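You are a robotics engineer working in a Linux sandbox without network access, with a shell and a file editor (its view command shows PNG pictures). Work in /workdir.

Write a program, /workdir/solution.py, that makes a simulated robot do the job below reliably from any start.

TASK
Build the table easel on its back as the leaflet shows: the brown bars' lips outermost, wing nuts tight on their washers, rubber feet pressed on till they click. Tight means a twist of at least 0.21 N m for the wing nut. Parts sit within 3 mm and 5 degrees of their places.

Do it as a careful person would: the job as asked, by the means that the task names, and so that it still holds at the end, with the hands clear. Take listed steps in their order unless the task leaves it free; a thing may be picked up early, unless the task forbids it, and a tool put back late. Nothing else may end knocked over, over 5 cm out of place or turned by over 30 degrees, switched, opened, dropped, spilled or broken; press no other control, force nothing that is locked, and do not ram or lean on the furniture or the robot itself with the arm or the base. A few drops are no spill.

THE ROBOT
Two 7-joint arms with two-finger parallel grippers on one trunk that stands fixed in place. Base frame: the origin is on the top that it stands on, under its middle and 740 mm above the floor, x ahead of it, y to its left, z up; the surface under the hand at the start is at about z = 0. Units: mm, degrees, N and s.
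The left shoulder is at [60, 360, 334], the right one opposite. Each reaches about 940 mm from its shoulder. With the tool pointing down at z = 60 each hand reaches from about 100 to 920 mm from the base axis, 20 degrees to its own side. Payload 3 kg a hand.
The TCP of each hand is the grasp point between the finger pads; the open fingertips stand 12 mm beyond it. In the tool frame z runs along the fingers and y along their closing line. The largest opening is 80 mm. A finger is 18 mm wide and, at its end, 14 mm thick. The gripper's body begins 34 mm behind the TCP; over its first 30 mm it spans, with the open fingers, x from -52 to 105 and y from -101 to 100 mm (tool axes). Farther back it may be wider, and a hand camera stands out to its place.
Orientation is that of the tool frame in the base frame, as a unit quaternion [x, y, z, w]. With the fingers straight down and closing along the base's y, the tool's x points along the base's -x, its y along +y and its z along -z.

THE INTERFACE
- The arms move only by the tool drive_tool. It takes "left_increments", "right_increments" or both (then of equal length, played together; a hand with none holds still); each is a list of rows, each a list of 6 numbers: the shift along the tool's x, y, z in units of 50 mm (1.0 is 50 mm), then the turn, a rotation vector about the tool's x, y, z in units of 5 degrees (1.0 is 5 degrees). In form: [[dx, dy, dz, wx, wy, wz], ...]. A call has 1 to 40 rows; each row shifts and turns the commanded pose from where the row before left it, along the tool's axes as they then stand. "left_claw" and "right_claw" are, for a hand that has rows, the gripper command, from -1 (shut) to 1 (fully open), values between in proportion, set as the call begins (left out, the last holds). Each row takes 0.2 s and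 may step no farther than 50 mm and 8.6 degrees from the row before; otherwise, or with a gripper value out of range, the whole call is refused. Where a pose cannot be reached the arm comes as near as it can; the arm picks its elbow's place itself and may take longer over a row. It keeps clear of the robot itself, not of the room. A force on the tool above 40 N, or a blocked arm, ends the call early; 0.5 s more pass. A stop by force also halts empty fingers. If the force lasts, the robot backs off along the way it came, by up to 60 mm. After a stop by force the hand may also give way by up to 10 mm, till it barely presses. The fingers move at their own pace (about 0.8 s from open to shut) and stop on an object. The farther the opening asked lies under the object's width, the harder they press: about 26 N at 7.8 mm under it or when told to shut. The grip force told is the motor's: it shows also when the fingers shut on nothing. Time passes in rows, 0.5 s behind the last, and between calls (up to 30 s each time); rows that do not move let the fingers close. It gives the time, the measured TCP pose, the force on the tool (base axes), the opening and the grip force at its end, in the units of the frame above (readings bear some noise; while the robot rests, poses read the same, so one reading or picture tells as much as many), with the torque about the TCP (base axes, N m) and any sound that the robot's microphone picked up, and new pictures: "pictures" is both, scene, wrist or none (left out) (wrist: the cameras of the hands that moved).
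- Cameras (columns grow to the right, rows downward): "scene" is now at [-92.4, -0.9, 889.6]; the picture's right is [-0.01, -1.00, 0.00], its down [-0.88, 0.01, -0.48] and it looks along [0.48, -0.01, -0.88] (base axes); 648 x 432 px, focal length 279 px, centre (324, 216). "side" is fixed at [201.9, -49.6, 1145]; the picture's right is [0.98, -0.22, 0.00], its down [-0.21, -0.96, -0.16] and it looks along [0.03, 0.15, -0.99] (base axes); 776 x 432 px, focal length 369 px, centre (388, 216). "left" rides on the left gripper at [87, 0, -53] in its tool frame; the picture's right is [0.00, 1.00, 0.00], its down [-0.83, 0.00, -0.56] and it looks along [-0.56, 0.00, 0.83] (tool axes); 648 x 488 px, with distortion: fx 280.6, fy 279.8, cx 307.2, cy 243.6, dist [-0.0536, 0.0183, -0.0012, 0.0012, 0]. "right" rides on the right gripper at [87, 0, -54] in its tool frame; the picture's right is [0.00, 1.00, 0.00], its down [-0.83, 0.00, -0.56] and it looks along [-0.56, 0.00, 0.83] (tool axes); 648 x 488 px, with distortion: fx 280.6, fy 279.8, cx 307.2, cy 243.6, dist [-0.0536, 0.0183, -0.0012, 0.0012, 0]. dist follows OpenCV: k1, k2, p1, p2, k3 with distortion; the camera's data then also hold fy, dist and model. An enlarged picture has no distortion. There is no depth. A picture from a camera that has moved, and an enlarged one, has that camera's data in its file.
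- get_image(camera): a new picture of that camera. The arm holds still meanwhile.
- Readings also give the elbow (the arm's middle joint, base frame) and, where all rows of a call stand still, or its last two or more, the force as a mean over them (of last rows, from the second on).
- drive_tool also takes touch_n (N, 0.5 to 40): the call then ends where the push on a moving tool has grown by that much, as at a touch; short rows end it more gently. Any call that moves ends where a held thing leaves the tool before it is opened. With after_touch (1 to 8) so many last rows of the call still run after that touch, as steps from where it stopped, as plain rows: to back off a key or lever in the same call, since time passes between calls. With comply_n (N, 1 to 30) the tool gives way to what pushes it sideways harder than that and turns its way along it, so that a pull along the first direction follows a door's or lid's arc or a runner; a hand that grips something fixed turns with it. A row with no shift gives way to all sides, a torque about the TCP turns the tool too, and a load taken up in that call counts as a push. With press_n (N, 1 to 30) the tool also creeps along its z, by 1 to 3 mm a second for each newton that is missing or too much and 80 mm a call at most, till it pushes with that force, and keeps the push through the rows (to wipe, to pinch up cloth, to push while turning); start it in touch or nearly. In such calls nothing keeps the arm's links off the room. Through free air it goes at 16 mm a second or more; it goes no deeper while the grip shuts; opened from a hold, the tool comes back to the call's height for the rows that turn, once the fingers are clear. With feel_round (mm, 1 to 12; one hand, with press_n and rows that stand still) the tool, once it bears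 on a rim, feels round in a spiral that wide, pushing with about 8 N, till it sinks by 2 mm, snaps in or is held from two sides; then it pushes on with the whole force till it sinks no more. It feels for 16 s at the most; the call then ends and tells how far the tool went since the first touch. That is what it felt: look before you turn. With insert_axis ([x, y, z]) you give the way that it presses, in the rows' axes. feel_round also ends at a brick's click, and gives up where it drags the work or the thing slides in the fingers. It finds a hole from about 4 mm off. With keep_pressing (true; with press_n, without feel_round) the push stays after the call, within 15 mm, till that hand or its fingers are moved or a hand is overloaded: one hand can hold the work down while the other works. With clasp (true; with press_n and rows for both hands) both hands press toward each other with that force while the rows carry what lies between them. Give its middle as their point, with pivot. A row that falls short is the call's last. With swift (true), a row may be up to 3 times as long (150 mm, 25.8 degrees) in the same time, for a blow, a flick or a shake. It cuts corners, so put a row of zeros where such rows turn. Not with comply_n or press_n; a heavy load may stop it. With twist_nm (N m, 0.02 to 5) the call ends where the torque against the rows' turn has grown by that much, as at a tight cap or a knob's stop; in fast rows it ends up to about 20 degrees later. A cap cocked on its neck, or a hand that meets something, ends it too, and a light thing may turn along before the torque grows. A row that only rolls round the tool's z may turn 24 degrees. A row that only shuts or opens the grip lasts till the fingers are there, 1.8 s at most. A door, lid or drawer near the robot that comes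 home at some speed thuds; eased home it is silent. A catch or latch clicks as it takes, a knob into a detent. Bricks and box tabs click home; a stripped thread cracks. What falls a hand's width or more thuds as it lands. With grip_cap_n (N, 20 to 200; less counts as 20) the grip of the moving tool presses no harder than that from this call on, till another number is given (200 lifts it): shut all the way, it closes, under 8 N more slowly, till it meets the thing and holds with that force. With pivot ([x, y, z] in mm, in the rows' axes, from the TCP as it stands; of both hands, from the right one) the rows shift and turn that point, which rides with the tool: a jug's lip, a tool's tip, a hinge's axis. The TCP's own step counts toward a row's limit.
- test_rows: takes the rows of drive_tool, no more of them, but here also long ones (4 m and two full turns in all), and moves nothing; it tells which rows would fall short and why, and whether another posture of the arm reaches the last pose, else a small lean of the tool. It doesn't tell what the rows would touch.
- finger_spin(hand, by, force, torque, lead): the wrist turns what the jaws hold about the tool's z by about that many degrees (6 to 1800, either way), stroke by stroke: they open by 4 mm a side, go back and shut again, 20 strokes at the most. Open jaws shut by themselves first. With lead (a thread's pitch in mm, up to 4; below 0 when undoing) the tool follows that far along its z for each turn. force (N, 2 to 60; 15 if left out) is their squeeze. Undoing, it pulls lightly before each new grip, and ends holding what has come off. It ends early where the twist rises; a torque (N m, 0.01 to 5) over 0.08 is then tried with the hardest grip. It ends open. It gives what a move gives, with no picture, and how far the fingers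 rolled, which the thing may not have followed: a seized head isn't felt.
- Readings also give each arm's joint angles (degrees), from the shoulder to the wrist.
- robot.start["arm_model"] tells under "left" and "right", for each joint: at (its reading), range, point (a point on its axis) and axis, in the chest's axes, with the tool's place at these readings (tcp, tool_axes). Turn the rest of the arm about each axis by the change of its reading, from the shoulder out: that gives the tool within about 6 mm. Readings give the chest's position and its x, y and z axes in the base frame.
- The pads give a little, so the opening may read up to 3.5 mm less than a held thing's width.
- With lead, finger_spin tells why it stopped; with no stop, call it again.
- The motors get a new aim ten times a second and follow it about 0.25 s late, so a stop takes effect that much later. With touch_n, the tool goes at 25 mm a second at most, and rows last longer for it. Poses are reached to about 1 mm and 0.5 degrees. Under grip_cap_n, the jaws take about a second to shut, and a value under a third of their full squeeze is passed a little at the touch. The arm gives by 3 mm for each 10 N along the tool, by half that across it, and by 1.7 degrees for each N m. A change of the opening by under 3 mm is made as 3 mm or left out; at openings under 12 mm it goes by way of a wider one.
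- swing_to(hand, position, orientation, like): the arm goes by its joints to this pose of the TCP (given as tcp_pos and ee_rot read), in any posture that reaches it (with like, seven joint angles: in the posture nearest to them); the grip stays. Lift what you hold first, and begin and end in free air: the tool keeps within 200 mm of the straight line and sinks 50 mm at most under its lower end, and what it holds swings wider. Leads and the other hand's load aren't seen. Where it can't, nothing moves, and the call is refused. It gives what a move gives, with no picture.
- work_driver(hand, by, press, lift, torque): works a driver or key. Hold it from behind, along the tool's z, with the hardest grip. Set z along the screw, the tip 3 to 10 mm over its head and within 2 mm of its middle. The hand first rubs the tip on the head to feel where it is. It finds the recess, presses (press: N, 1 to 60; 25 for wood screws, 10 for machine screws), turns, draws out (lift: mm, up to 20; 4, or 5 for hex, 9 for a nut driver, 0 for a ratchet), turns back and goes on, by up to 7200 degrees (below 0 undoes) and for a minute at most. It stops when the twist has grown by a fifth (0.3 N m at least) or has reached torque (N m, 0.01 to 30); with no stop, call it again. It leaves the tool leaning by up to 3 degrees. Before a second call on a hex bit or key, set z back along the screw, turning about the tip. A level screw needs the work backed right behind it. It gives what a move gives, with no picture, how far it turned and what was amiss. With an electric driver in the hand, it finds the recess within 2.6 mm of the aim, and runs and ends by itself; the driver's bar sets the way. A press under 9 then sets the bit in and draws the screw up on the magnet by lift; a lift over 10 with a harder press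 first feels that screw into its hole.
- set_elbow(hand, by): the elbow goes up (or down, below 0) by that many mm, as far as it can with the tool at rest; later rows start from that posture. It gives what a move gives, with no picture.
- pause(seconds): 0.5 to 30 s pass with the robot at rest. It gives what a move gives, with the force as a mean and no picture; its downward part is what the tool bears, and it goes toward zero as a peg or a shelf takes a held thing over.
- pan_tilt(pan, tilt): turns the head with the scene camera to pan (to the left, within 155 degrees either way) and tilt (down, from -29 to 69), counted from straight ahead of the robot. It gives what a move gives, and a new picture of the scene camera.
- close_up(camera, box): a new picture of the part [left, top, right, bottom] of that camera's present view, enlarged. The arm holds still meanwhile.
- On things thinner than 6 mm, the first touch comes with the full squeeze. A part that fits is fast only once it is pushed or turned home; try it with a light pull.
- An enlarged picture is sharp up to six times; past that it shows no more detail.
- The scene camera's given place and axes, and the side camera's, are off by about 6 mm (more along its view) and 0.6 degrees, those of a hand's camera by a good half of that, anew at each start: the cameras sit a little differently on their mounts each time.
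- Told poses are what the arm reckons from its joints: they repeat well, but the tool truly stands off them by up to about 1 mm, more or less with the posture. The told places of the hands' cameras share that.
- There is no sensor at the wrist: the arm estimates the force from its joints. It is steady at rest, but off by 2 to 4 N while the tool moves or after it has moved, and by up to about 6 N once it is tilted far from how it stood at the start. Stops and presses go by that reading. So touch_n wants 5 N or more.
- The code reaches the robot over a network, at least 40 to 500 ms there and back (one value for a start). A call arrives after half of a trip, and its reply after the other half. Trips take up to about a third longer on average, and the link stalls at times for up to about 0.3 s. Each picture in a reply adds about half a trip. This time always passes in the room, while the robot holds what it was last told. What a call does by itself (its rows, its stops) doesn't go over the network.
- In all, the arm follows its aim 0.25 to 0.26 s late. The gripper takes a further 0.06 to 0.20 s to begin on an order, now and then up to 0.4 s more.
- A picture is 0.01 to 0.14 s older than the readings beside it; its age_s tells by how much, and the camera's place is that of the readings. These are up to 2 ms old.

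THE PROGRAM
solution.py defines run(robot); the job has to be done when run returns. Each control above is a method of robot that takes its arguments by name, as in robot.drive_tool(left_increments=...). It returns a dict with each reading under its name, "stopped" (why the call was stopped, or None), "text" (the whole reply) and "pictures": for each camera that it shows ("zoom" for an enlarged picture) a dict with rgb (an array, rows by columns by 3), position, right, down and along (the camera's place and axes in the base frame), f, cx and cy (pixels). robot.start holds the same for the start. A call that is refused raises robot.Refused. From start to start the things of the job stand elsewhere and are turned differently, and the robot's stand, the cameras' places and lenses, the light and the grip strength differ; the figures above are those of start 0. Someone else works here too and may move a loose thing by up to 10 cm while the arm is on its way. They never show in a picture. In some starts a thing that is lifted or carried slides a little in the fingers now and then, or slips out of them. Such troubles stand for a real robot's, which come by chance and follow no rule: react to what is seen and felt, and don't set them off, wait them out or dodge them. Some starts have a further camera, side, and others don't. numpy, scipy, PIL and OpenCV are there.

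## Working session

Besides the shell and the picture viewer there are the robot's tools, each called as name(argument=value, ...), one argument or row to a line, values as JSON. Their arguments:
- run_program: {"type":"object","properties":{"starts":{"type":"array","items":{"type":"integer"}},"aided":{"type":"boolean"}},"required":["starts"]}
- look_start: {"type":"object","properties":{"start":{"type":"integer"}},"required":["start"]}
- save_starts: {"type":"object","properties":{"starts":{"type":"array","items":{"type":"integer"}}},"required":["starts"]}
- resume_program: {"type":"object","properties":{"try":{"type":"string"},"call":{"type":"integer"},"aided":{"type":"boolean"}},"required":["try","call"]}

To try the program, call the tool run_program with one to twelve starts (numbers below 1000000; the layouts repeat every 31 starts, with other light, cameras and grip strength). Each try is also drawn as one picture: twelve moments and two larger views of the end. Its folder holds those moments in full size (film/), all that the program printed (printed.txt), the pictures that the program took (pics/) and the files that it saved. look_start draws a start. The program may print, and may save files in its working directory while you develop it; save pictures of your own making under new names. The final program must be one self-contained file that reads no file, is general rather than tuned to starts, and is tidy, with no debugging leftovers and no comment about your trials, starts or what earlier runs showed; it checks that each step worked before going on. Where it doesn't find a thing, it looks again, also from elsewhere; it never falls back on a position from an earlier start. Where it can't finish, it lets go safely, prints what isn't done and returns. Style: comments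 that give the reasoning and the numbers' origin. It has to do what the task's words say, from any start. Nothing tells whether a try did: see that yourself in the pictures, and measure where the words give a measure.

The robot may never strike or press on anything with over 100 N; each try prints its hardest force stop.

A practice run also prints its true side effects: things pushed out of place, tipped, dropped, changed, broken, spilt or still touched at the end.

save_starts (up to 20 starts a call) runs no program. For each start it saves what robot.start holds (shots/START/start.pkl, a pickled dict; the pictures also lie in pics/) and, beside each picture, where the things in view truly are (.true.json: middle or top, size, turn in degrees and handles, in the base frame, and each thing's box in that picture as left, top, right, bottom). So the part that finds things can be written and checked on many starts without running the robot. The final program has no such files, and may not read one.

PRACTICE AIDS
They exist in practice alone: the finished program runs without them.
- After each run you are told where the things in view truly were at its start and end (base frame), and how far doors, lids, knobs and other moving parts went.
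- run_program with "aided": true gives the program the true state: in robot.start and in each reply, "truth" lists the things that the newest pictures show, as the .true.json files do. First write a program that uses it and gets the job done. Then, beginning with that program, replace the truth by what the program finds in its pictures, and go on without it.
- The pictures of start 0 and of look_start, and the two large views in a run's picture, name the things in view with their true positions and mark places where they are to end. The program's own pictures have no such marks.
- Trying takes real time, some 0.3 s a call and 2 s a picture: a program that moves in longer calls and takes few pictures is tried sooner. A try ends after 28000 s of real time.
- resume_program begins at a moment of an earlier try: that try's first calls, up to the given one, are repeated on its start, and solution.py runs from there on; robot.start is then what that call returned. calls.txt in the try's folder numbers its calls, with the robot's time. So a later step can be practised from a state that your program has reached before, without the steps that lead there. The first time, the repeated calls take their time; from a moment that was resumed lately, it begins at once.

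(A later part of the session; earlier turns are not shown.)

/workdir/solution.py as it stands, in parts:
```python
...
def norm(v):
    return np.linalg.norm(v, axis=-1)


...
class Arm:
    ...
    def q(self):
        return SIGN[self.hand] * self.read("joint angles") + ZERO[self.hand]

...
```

View /workdir/runs/043_start1013/film.png

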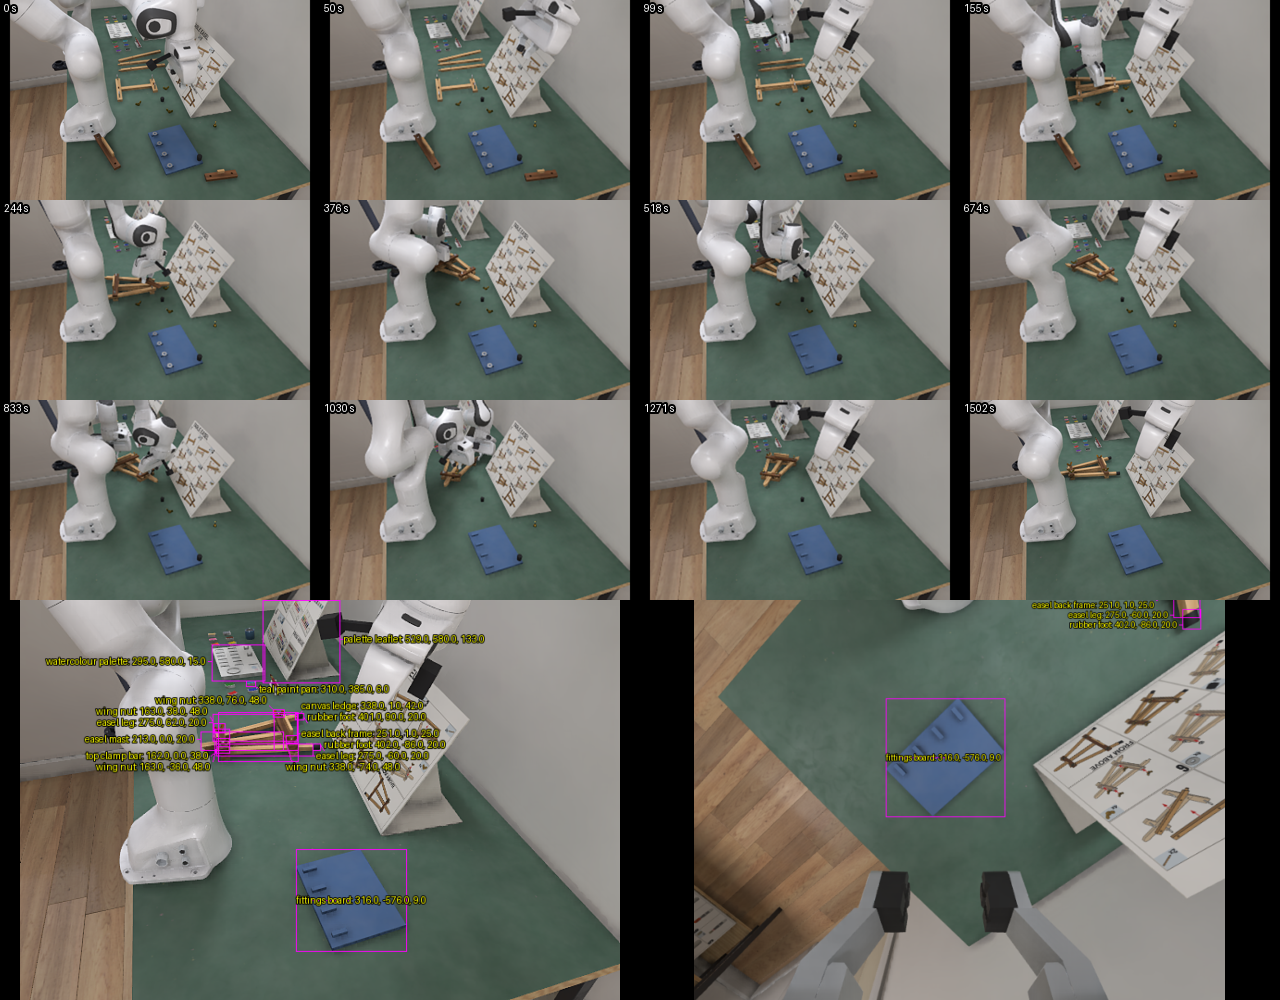

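View /workdir/runs/043_start1019/film.png

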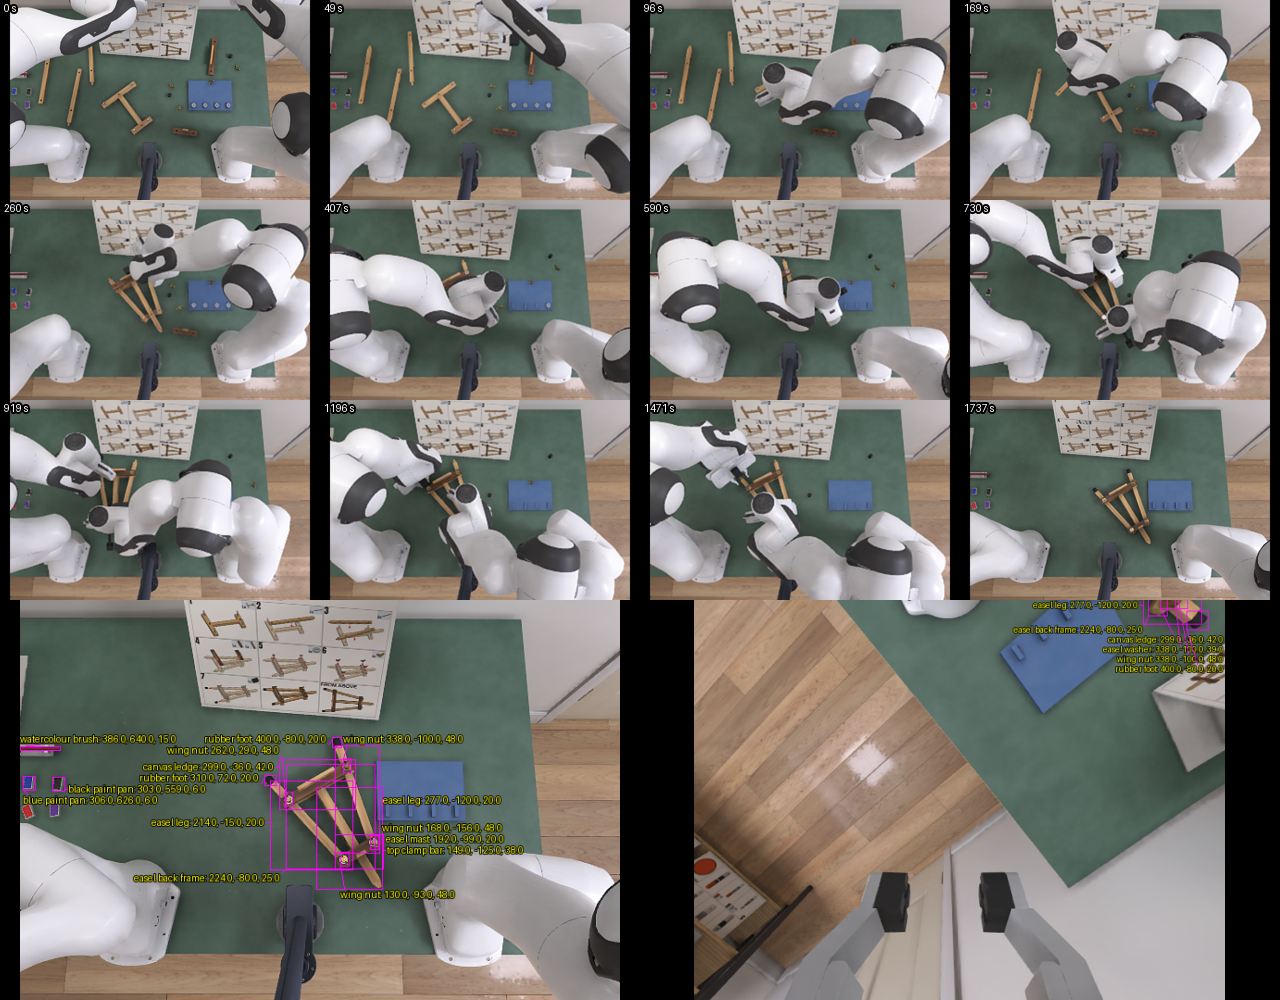

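```bash
cd /workdir && cat > /tmp/mont.py <<'E'
import sys,glob,os
from PIL import Image, ImageDraw
d=sys.argv[1]; lo=int(sys.argv[2]); out=sys.argv[3]
fs=sorted(glob.glob(d+'/pics/*.png'), key=lambda f:int(os.path.basename(f).split('_')[0]))
print(len(fs), [os.path.basename(f) for f in fs[-40:]])
fs=fs[-lo:]
W,H=260,200; n=6
im=Image.new('RGB',(W*n,H*((len(fs)+n-1)//n)))
for i,f in enumerate(fs):
    p=Image.open(f).convert('RGB'); p.thumbnail((W,H))
    ImageDraw.Draw(p).text((2,2),os.path.basename(f),fill=(255,255,0))
    im.paste(p,((i%n)*W,(i//n)*H))
im.save(out)
E
python /tmp/mont.py runs/043_start1013 36 /tmp/m1013.png; python /tmp/mont.py runs/043_start1019 36 /tmp/m1019.png
```

```text
150 ['655_zoom.png', '660_zoom.png', '670_zoom.png', '671_zoom.png', '672_zoom.png', '677_zoom.png', '681_zoom.png', '688_zoom.png', '699_zoom.png', '746_zoom.png', '762_zoom.png', '771_zoom.png', '772_zoom.png', '773_zoom.png', '774_zoom.png', '775_zoom.png', '780_zoom.png', '784_zoom.png', '793_zoom.png', '804_zoom.png', '853_zoom.png', '866_zoom.png', '872_zoom.png', '881_zoom.png', '882_zoom.png', '883_zoom.png', '890_zoom.png', '896_zoom.png', '906_zoom.png', '911_zoom.png', '920_zoom.png', '926_zoom.png', '933_zoom.png', '958_zoom.png', '964_zoom.png', '974_zoom.png', '984_zoom.png', '999_zoom.png', '1009_zoom.png', '1016_zoom.png']
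167 ['652_zoom.png', '665_zoom.png', '711_zoom.png', '725_zoom.png', '731_zoom.png', '741_zoom.png', '746_zoom.png', '755_zoom.png', '756_zoom.png', '757_zoom.png', '766_zoom.png', '770_zoom.png', '777_zoom.png', '785_zoom.png', '831_zoom.png', '845_zoom.png', '860_zoom.png', '867_zoom.png', '876_zoom.png', '877_zoom.png', '878_zoom.png', '885_zoom.png', '889_zoom.png', '898_zoom.png', '910_zoom.png', '955_zoom.png', '969_zoom.png', '975_zoom.png', '985_zoom.png', '990_zoom.png', '1000_zoom.png', '1010_zoom.png', '1017_zoom.png', '1037_zoom.png', '1043_zoom.png', '1053_zoom.png', '1065_zoom.png', '1074_zoom.png', '1086_zoom.png', '1093_zoom.png']
```

View /tmp/m1013.png

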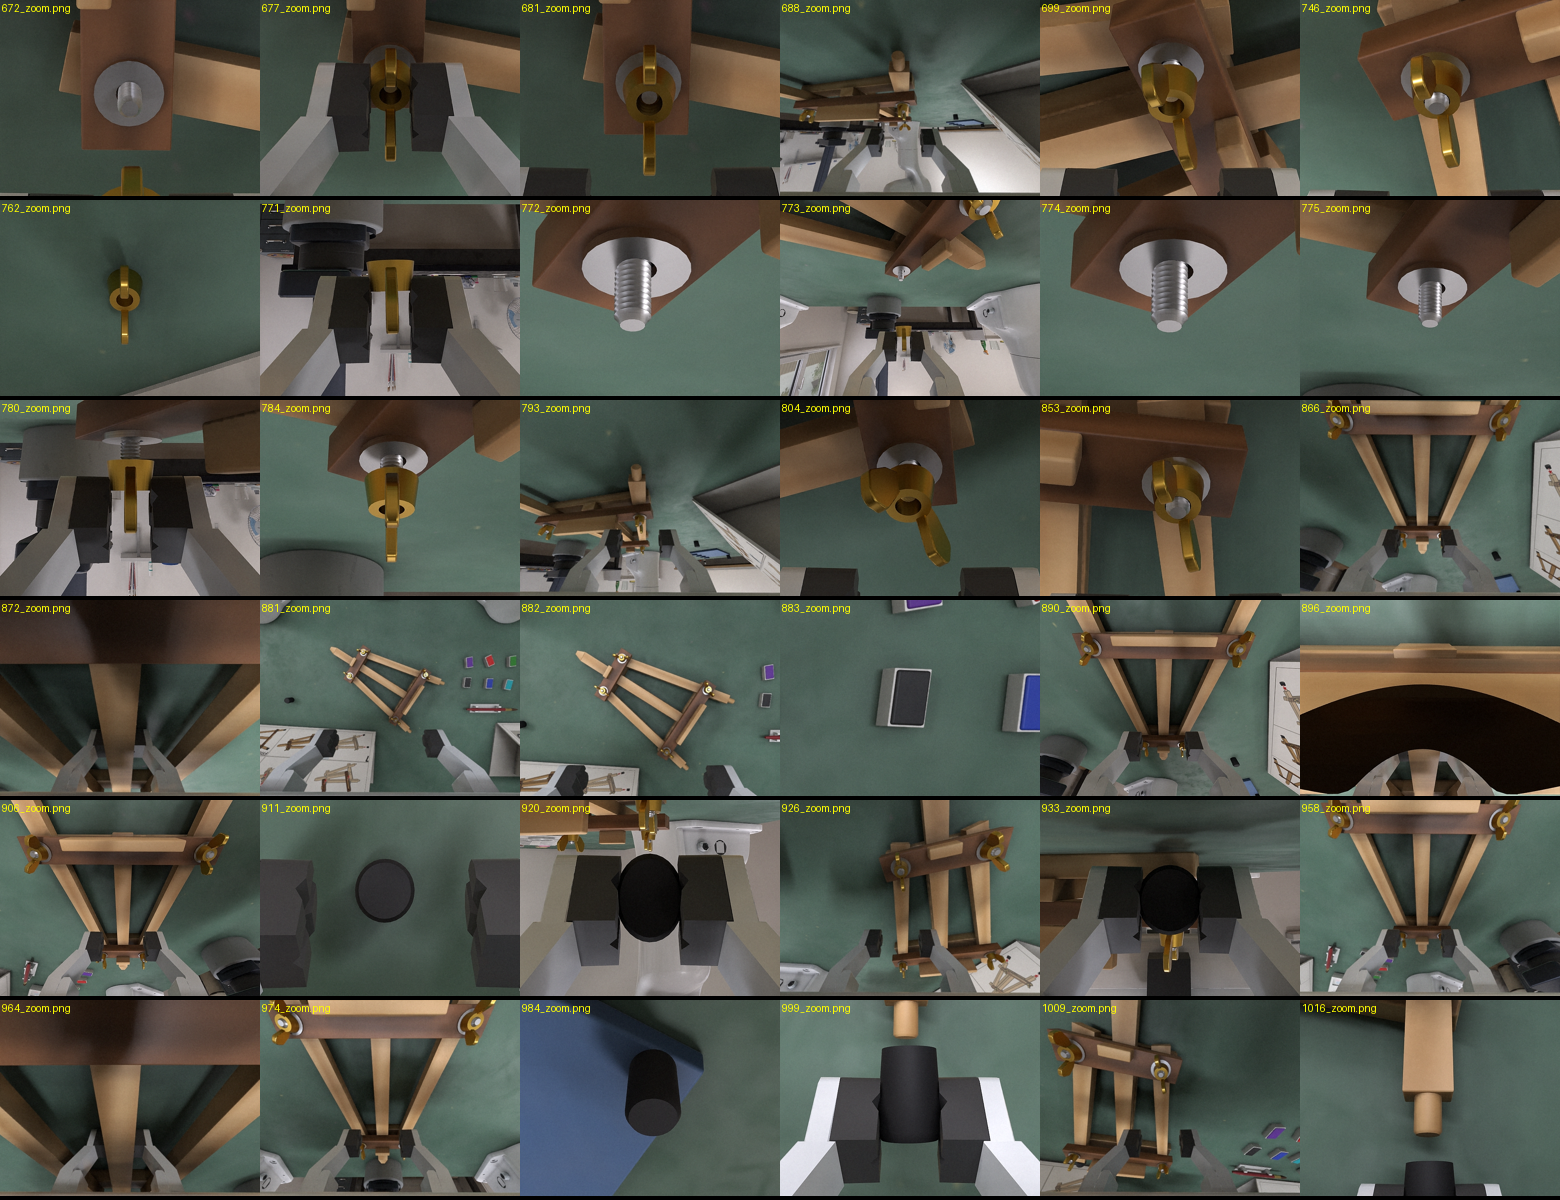

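View /tmp/m1019.png

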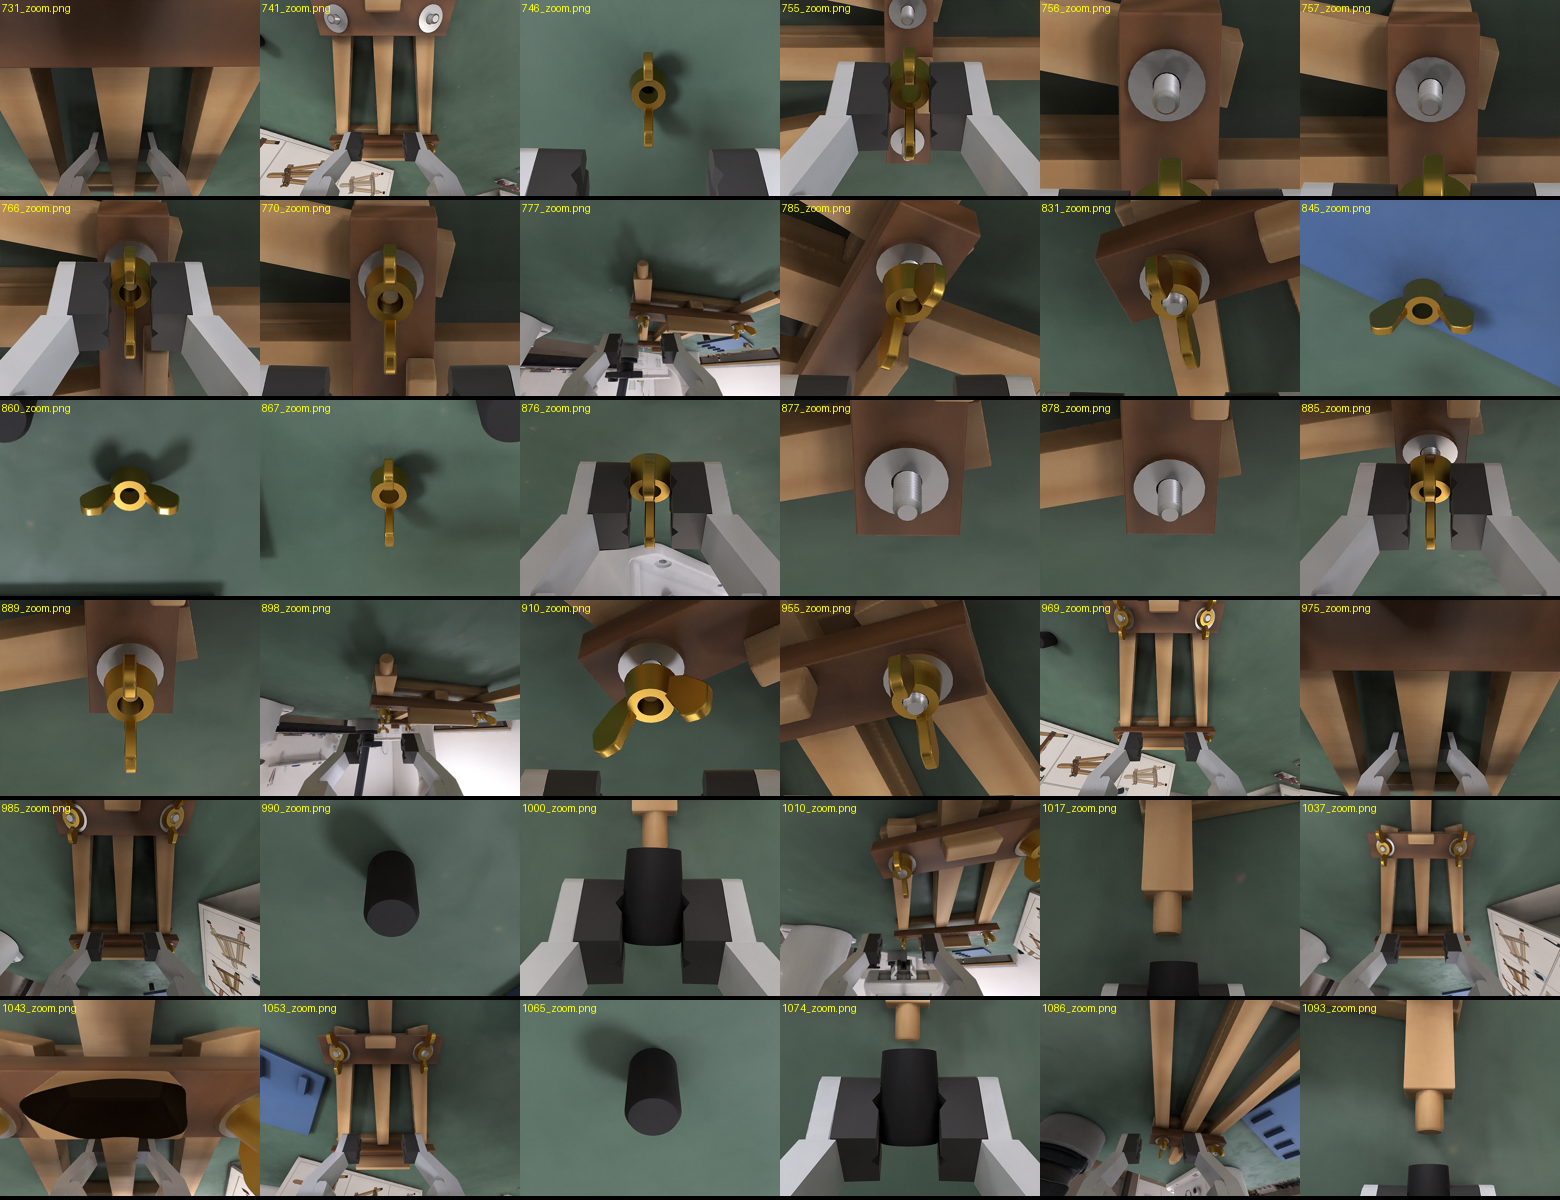

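```bash
cd /workdir && python /tmp/mont.py runs/043_start1019 72 /tmp/m1019b.png >/dev/null; python - <<'E'
from PIL import Image
im=Image.open('/tmp/m1019b.png'); im.crop((0,0,im.width,1200)).save('/tmp/m1019c.png')
import numpy as np
# frame xy, turn; legs; mast; ledge xy, turn; top bar xy, turn; nuts; feet
D={
1012:((450,-356,91),[(389,-382),(511,-379)],(449,-318,91),(451,-443,1),(448,-269,1),[(411,-269),(377,-445),(485,-268),(527,-442)],[(540,-505),(364,-509)]),
1013:((251,1,-180),[(275,-60),(275,62)],(213,0,-180),(338,1,90),(162,0,90),[(338,-74),(163,38),(163,-36),(338,76)],[(402,-86),(401,90)]),
1014:((273,-81,-150),[(325,-122),(264,-16)],(241,-99,-150),(349,-38,120),(197,-123,120),[(215,-157),(312,27),(386,-103),(179,-92)],[(360,71),(448,-83)]),
1015:((250,159,90),[(189,134),(311,135)],(250,197,90),(251,72,0),(250,247,0),[(213,247),(325,72),(175,72),(287,247)],[(339,9),(161,8)]),
1016:((300,120,90),[(239,96),(361,96)],(300,158,90),(300,33,0),(300,208,0),[(375,33),(225,33),(263,208),(337,208)],[(388,-30),(211,-31)]),
1017:((374,401,31),[(322,441),(384,335)],(406,420,31),(299,357,-59),(449,445,-59),[(431,477),(337,292),(468,414),(261,421)],[(289,248),(199,400)]),
1018:((250,0,-180),[(276,-60),(275,62)],(213,0,-179),(338,0,90),(163,0,90),[(338,-74),(337,76),(163,-37),(162,37)],[(401,90),(402,-87)]),
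1019:((224,-80,-150),[(277,-120),(214,-15)],(192,-99,-149),(299,-36,121),(149,-125,120),[(130,-93),(338,-100),(262,29),(168,-156)],[(310,72),(400,-80)]),
1020:((477,-359,90),[(416,-384),(539,-384)],(477,-321,90),(477,-446,0),(478,-272,0),[(515,-272),(551,-447),(401,-446),(441,-271)],[(388,-510),(566,-510)]),
1021:((301,-79,180),[(326,-18),(326,-141)],(264,-79,-180),(388,-79,90),(213,-78,89),[(214,-42),(388,-155),(389,-5),(213,-116)],[(452,-168),(452,9)]),
1022:((250,-79,-150),[(302,-121),(241,-14)],(217,-98,-150),(325,-36,120),(174,-122,119),[(363,-101),(193,-155),(289,29),(156,-91)],[(338,73),(425,-83)]),
1023:((452,-318,88),[(390,-341),(513,-344)],(453,-280,88),(449,-405,-2),(455,-231,-1),[(374,-403),(418,-229),(524,-408),(492,-231)],[(359,-466),(537,-471)])}
rows=[]
for s,(f,legs,m,l,t,nuts,feet) in D.items():
    a=np.radians(f[2]);R=np.array([[np.cos(a),np.sin(a)],[-np.sin(a),np.cos(a)]])
    L=lambda p:R@(np.array(p[:2])-f[:2])
    k=lambda P:sorted((L(p) for p in P),key=lambda q:(q[0]>0,q[1]))
    rows.append(np.array(k(legs)+[L(m),L(l),L(t)]+k(nuts)+k(feet)))
    w=lambda x:(x+180)%360-180
    print(s,'turns',w(m[2]-f[2]),w(l[2]-f[2]+90),w(t[2]-f[2]+90))
rows=np.array(rows);mean=rows.mean(0);print(mean.round(1).tolist());print('max off mean',np.linalg.norm(rows-mean,axis=2).max(1).round(1))
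E
cmp solution.py runs/043_start1023/solution.py && echo same
```

```text
1012 turns 0 0 0
1013 turns 0 0 0
1014 turns 0 0 0
1015 turns 0 0 0
1016 turns 0 0 0
1017 turns 0 0 0
1018 turns 1 0 0
1019 turns 1 1 0
1020 turns 0 0 0
1021 turns 0 0 -1
1022 turns 0 0 -1
1023 turns 0 0 1
[[-24.5, -61.3], [-24.8, 61.2], [37.6, 0.1], [-87.1, 0.1], [87.5, -0.2], [-87.5, -74.8], [-87.3, 75.1], [87.6, -37.0], [87.7, 36.9], [-150.8, -88.5], [-151.1, 88.7]]
max off mean [1.2 1.9 1.6 1.1 0.9 1.5 1.9 1.7 1.2 1.  2.8 1.9]
same
```

View /tmp/m1019c.png

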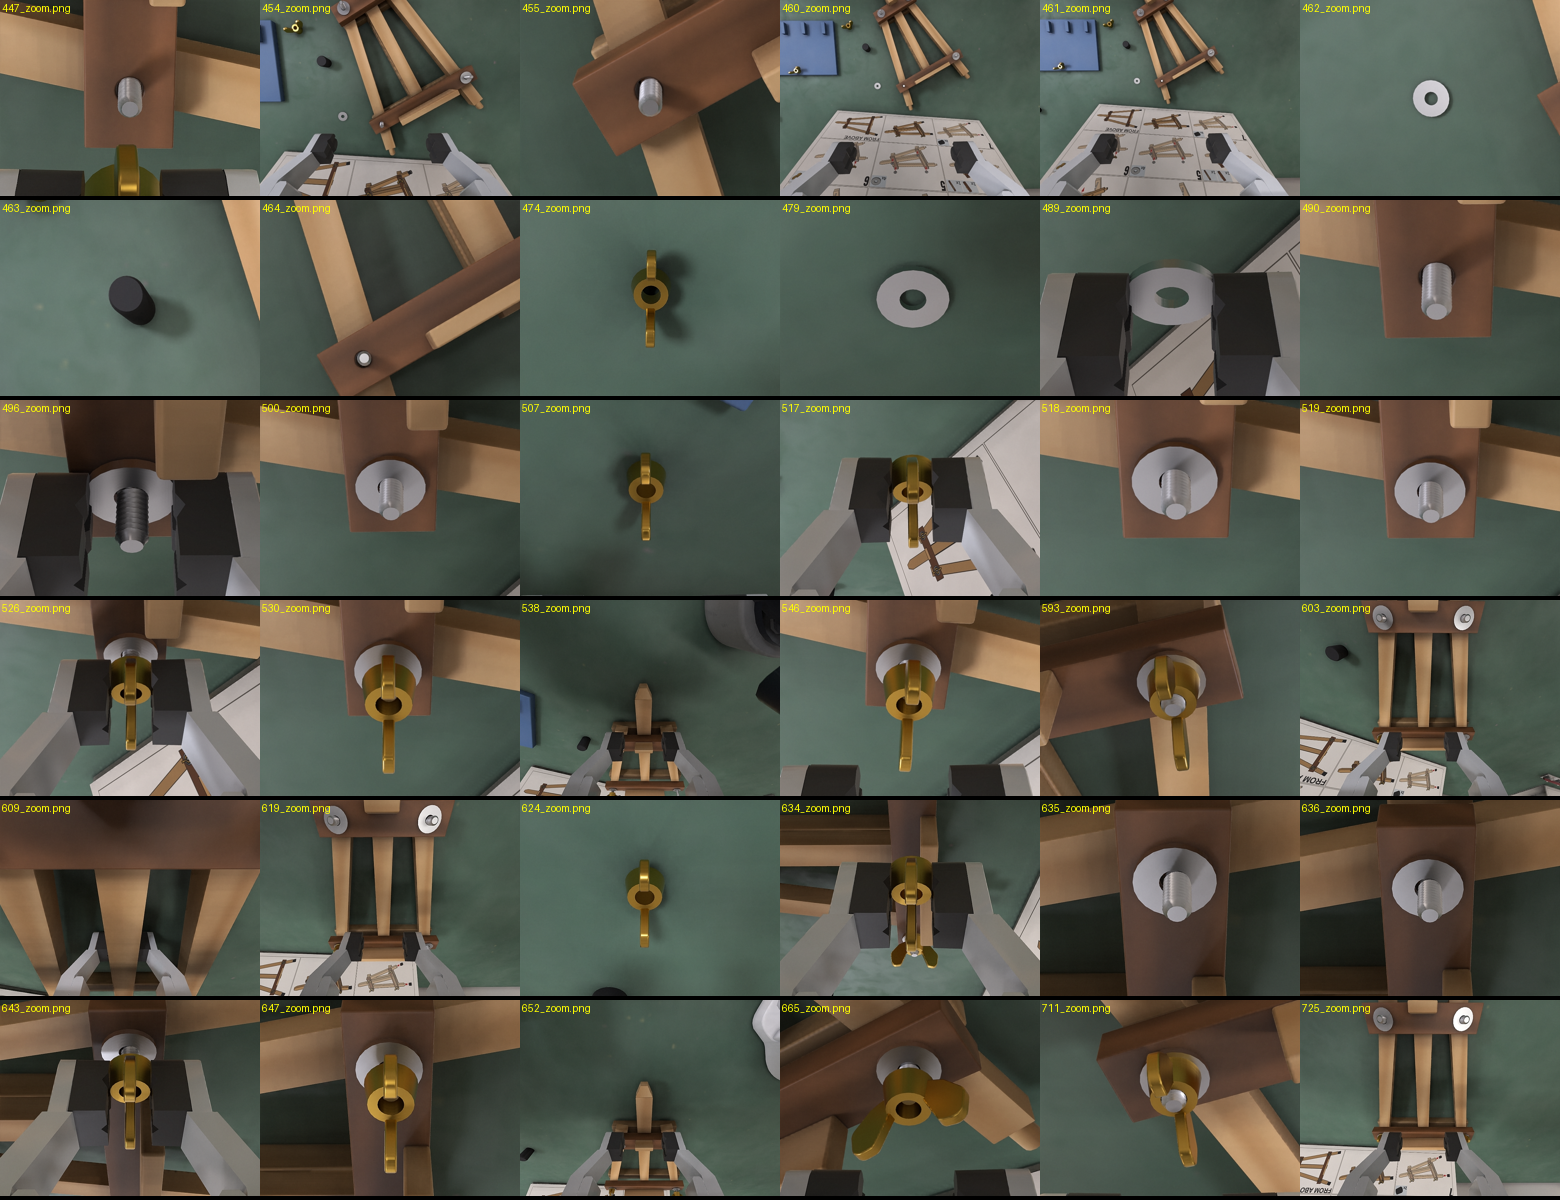

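```bash
cd /workdir && for s in $(seq 1012 1023); do echo -n "$s: "; awk '{$1="";$2="";$3="";print}' runs/043_start$s/calls.txt | sort | uniq -c | tr -s ' \n' ' '; echo; done; python /tmp/mont.py runs/043_start1019 108 /tmp/m1019d.png >/dev/null; python -c "
from PIL import Image
im=Image.open('/tmp/m1019d.png'); im.crop((0,0,im.width,1200)).save('/tmp/m1019e.png')"
```

```text
1012:  143 close_up 549 drive_tool 103 pause 82 swing_to 102 test_rows 
1013:  146 close_up 547 drive_tool 103 pause 72 swing_to 102 test_rows 
1014:  158 close_up 625 drive_tool 112 pause 78 swing_to 136 test_rows 
1015:  162 close_up 636 drive_tool 124 pause 78 swing_to 123 test_rows 
1016:  158 close_up 624 drive_tool 114 pause 58 swing_to 127 test_rows 
1017:  169 close_up 674 drive_tool 129 pause 106 swing_to 150 test_rows 
1018:  138 close_up 539 drive_tool 101 pause 65 swing_to 99 test_rows 
1019:  163 close_up 600 drive_tool 115 pause 54 swing_to 122 test_rows 
1020:  153 close_up 632 drive_tool 109 pause 37 swing_to 121 test_rows 
1021:  147 close_up 598 drive_tool 106 pause 65 swing_to 103 test_rows 
1022:  145 close_up 587 drive_tool 108 pause 82 swing_to 134 test_rows 
1023:  142 close_up 533 drive_tool 98 pause 63 swing_to 106 test_rows 
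```

View /tmp/m1019e.png

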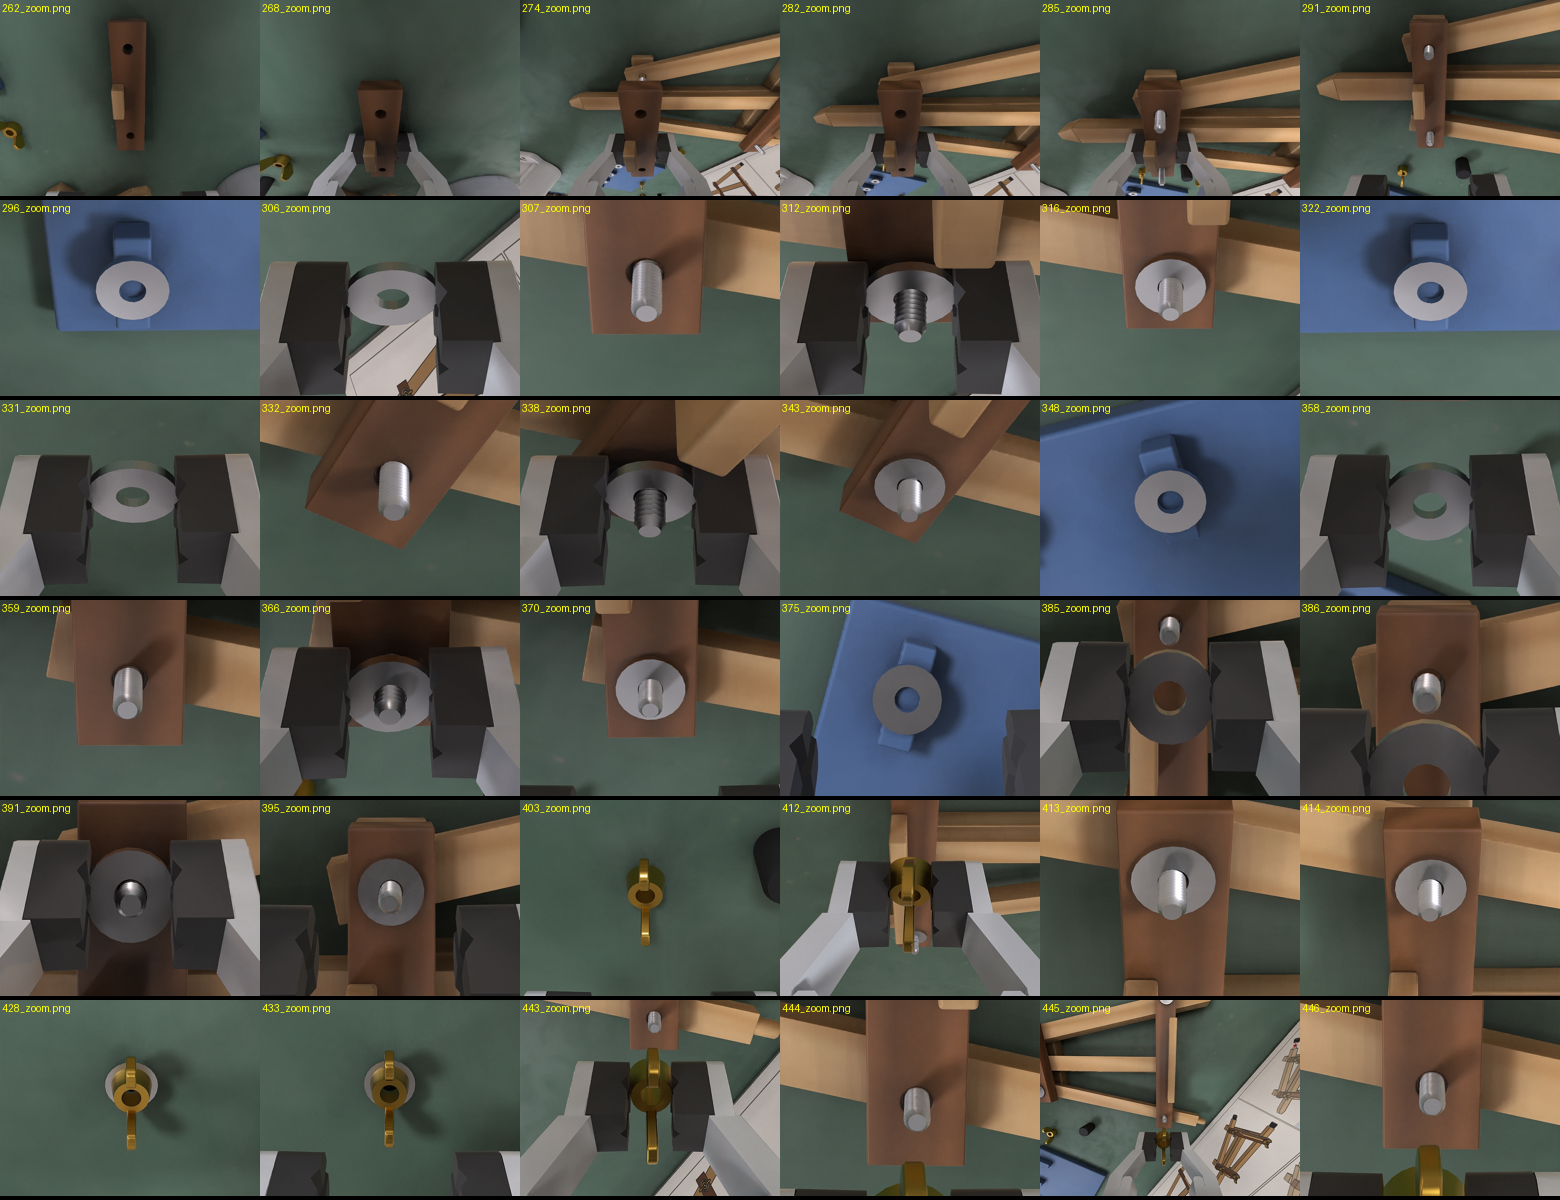

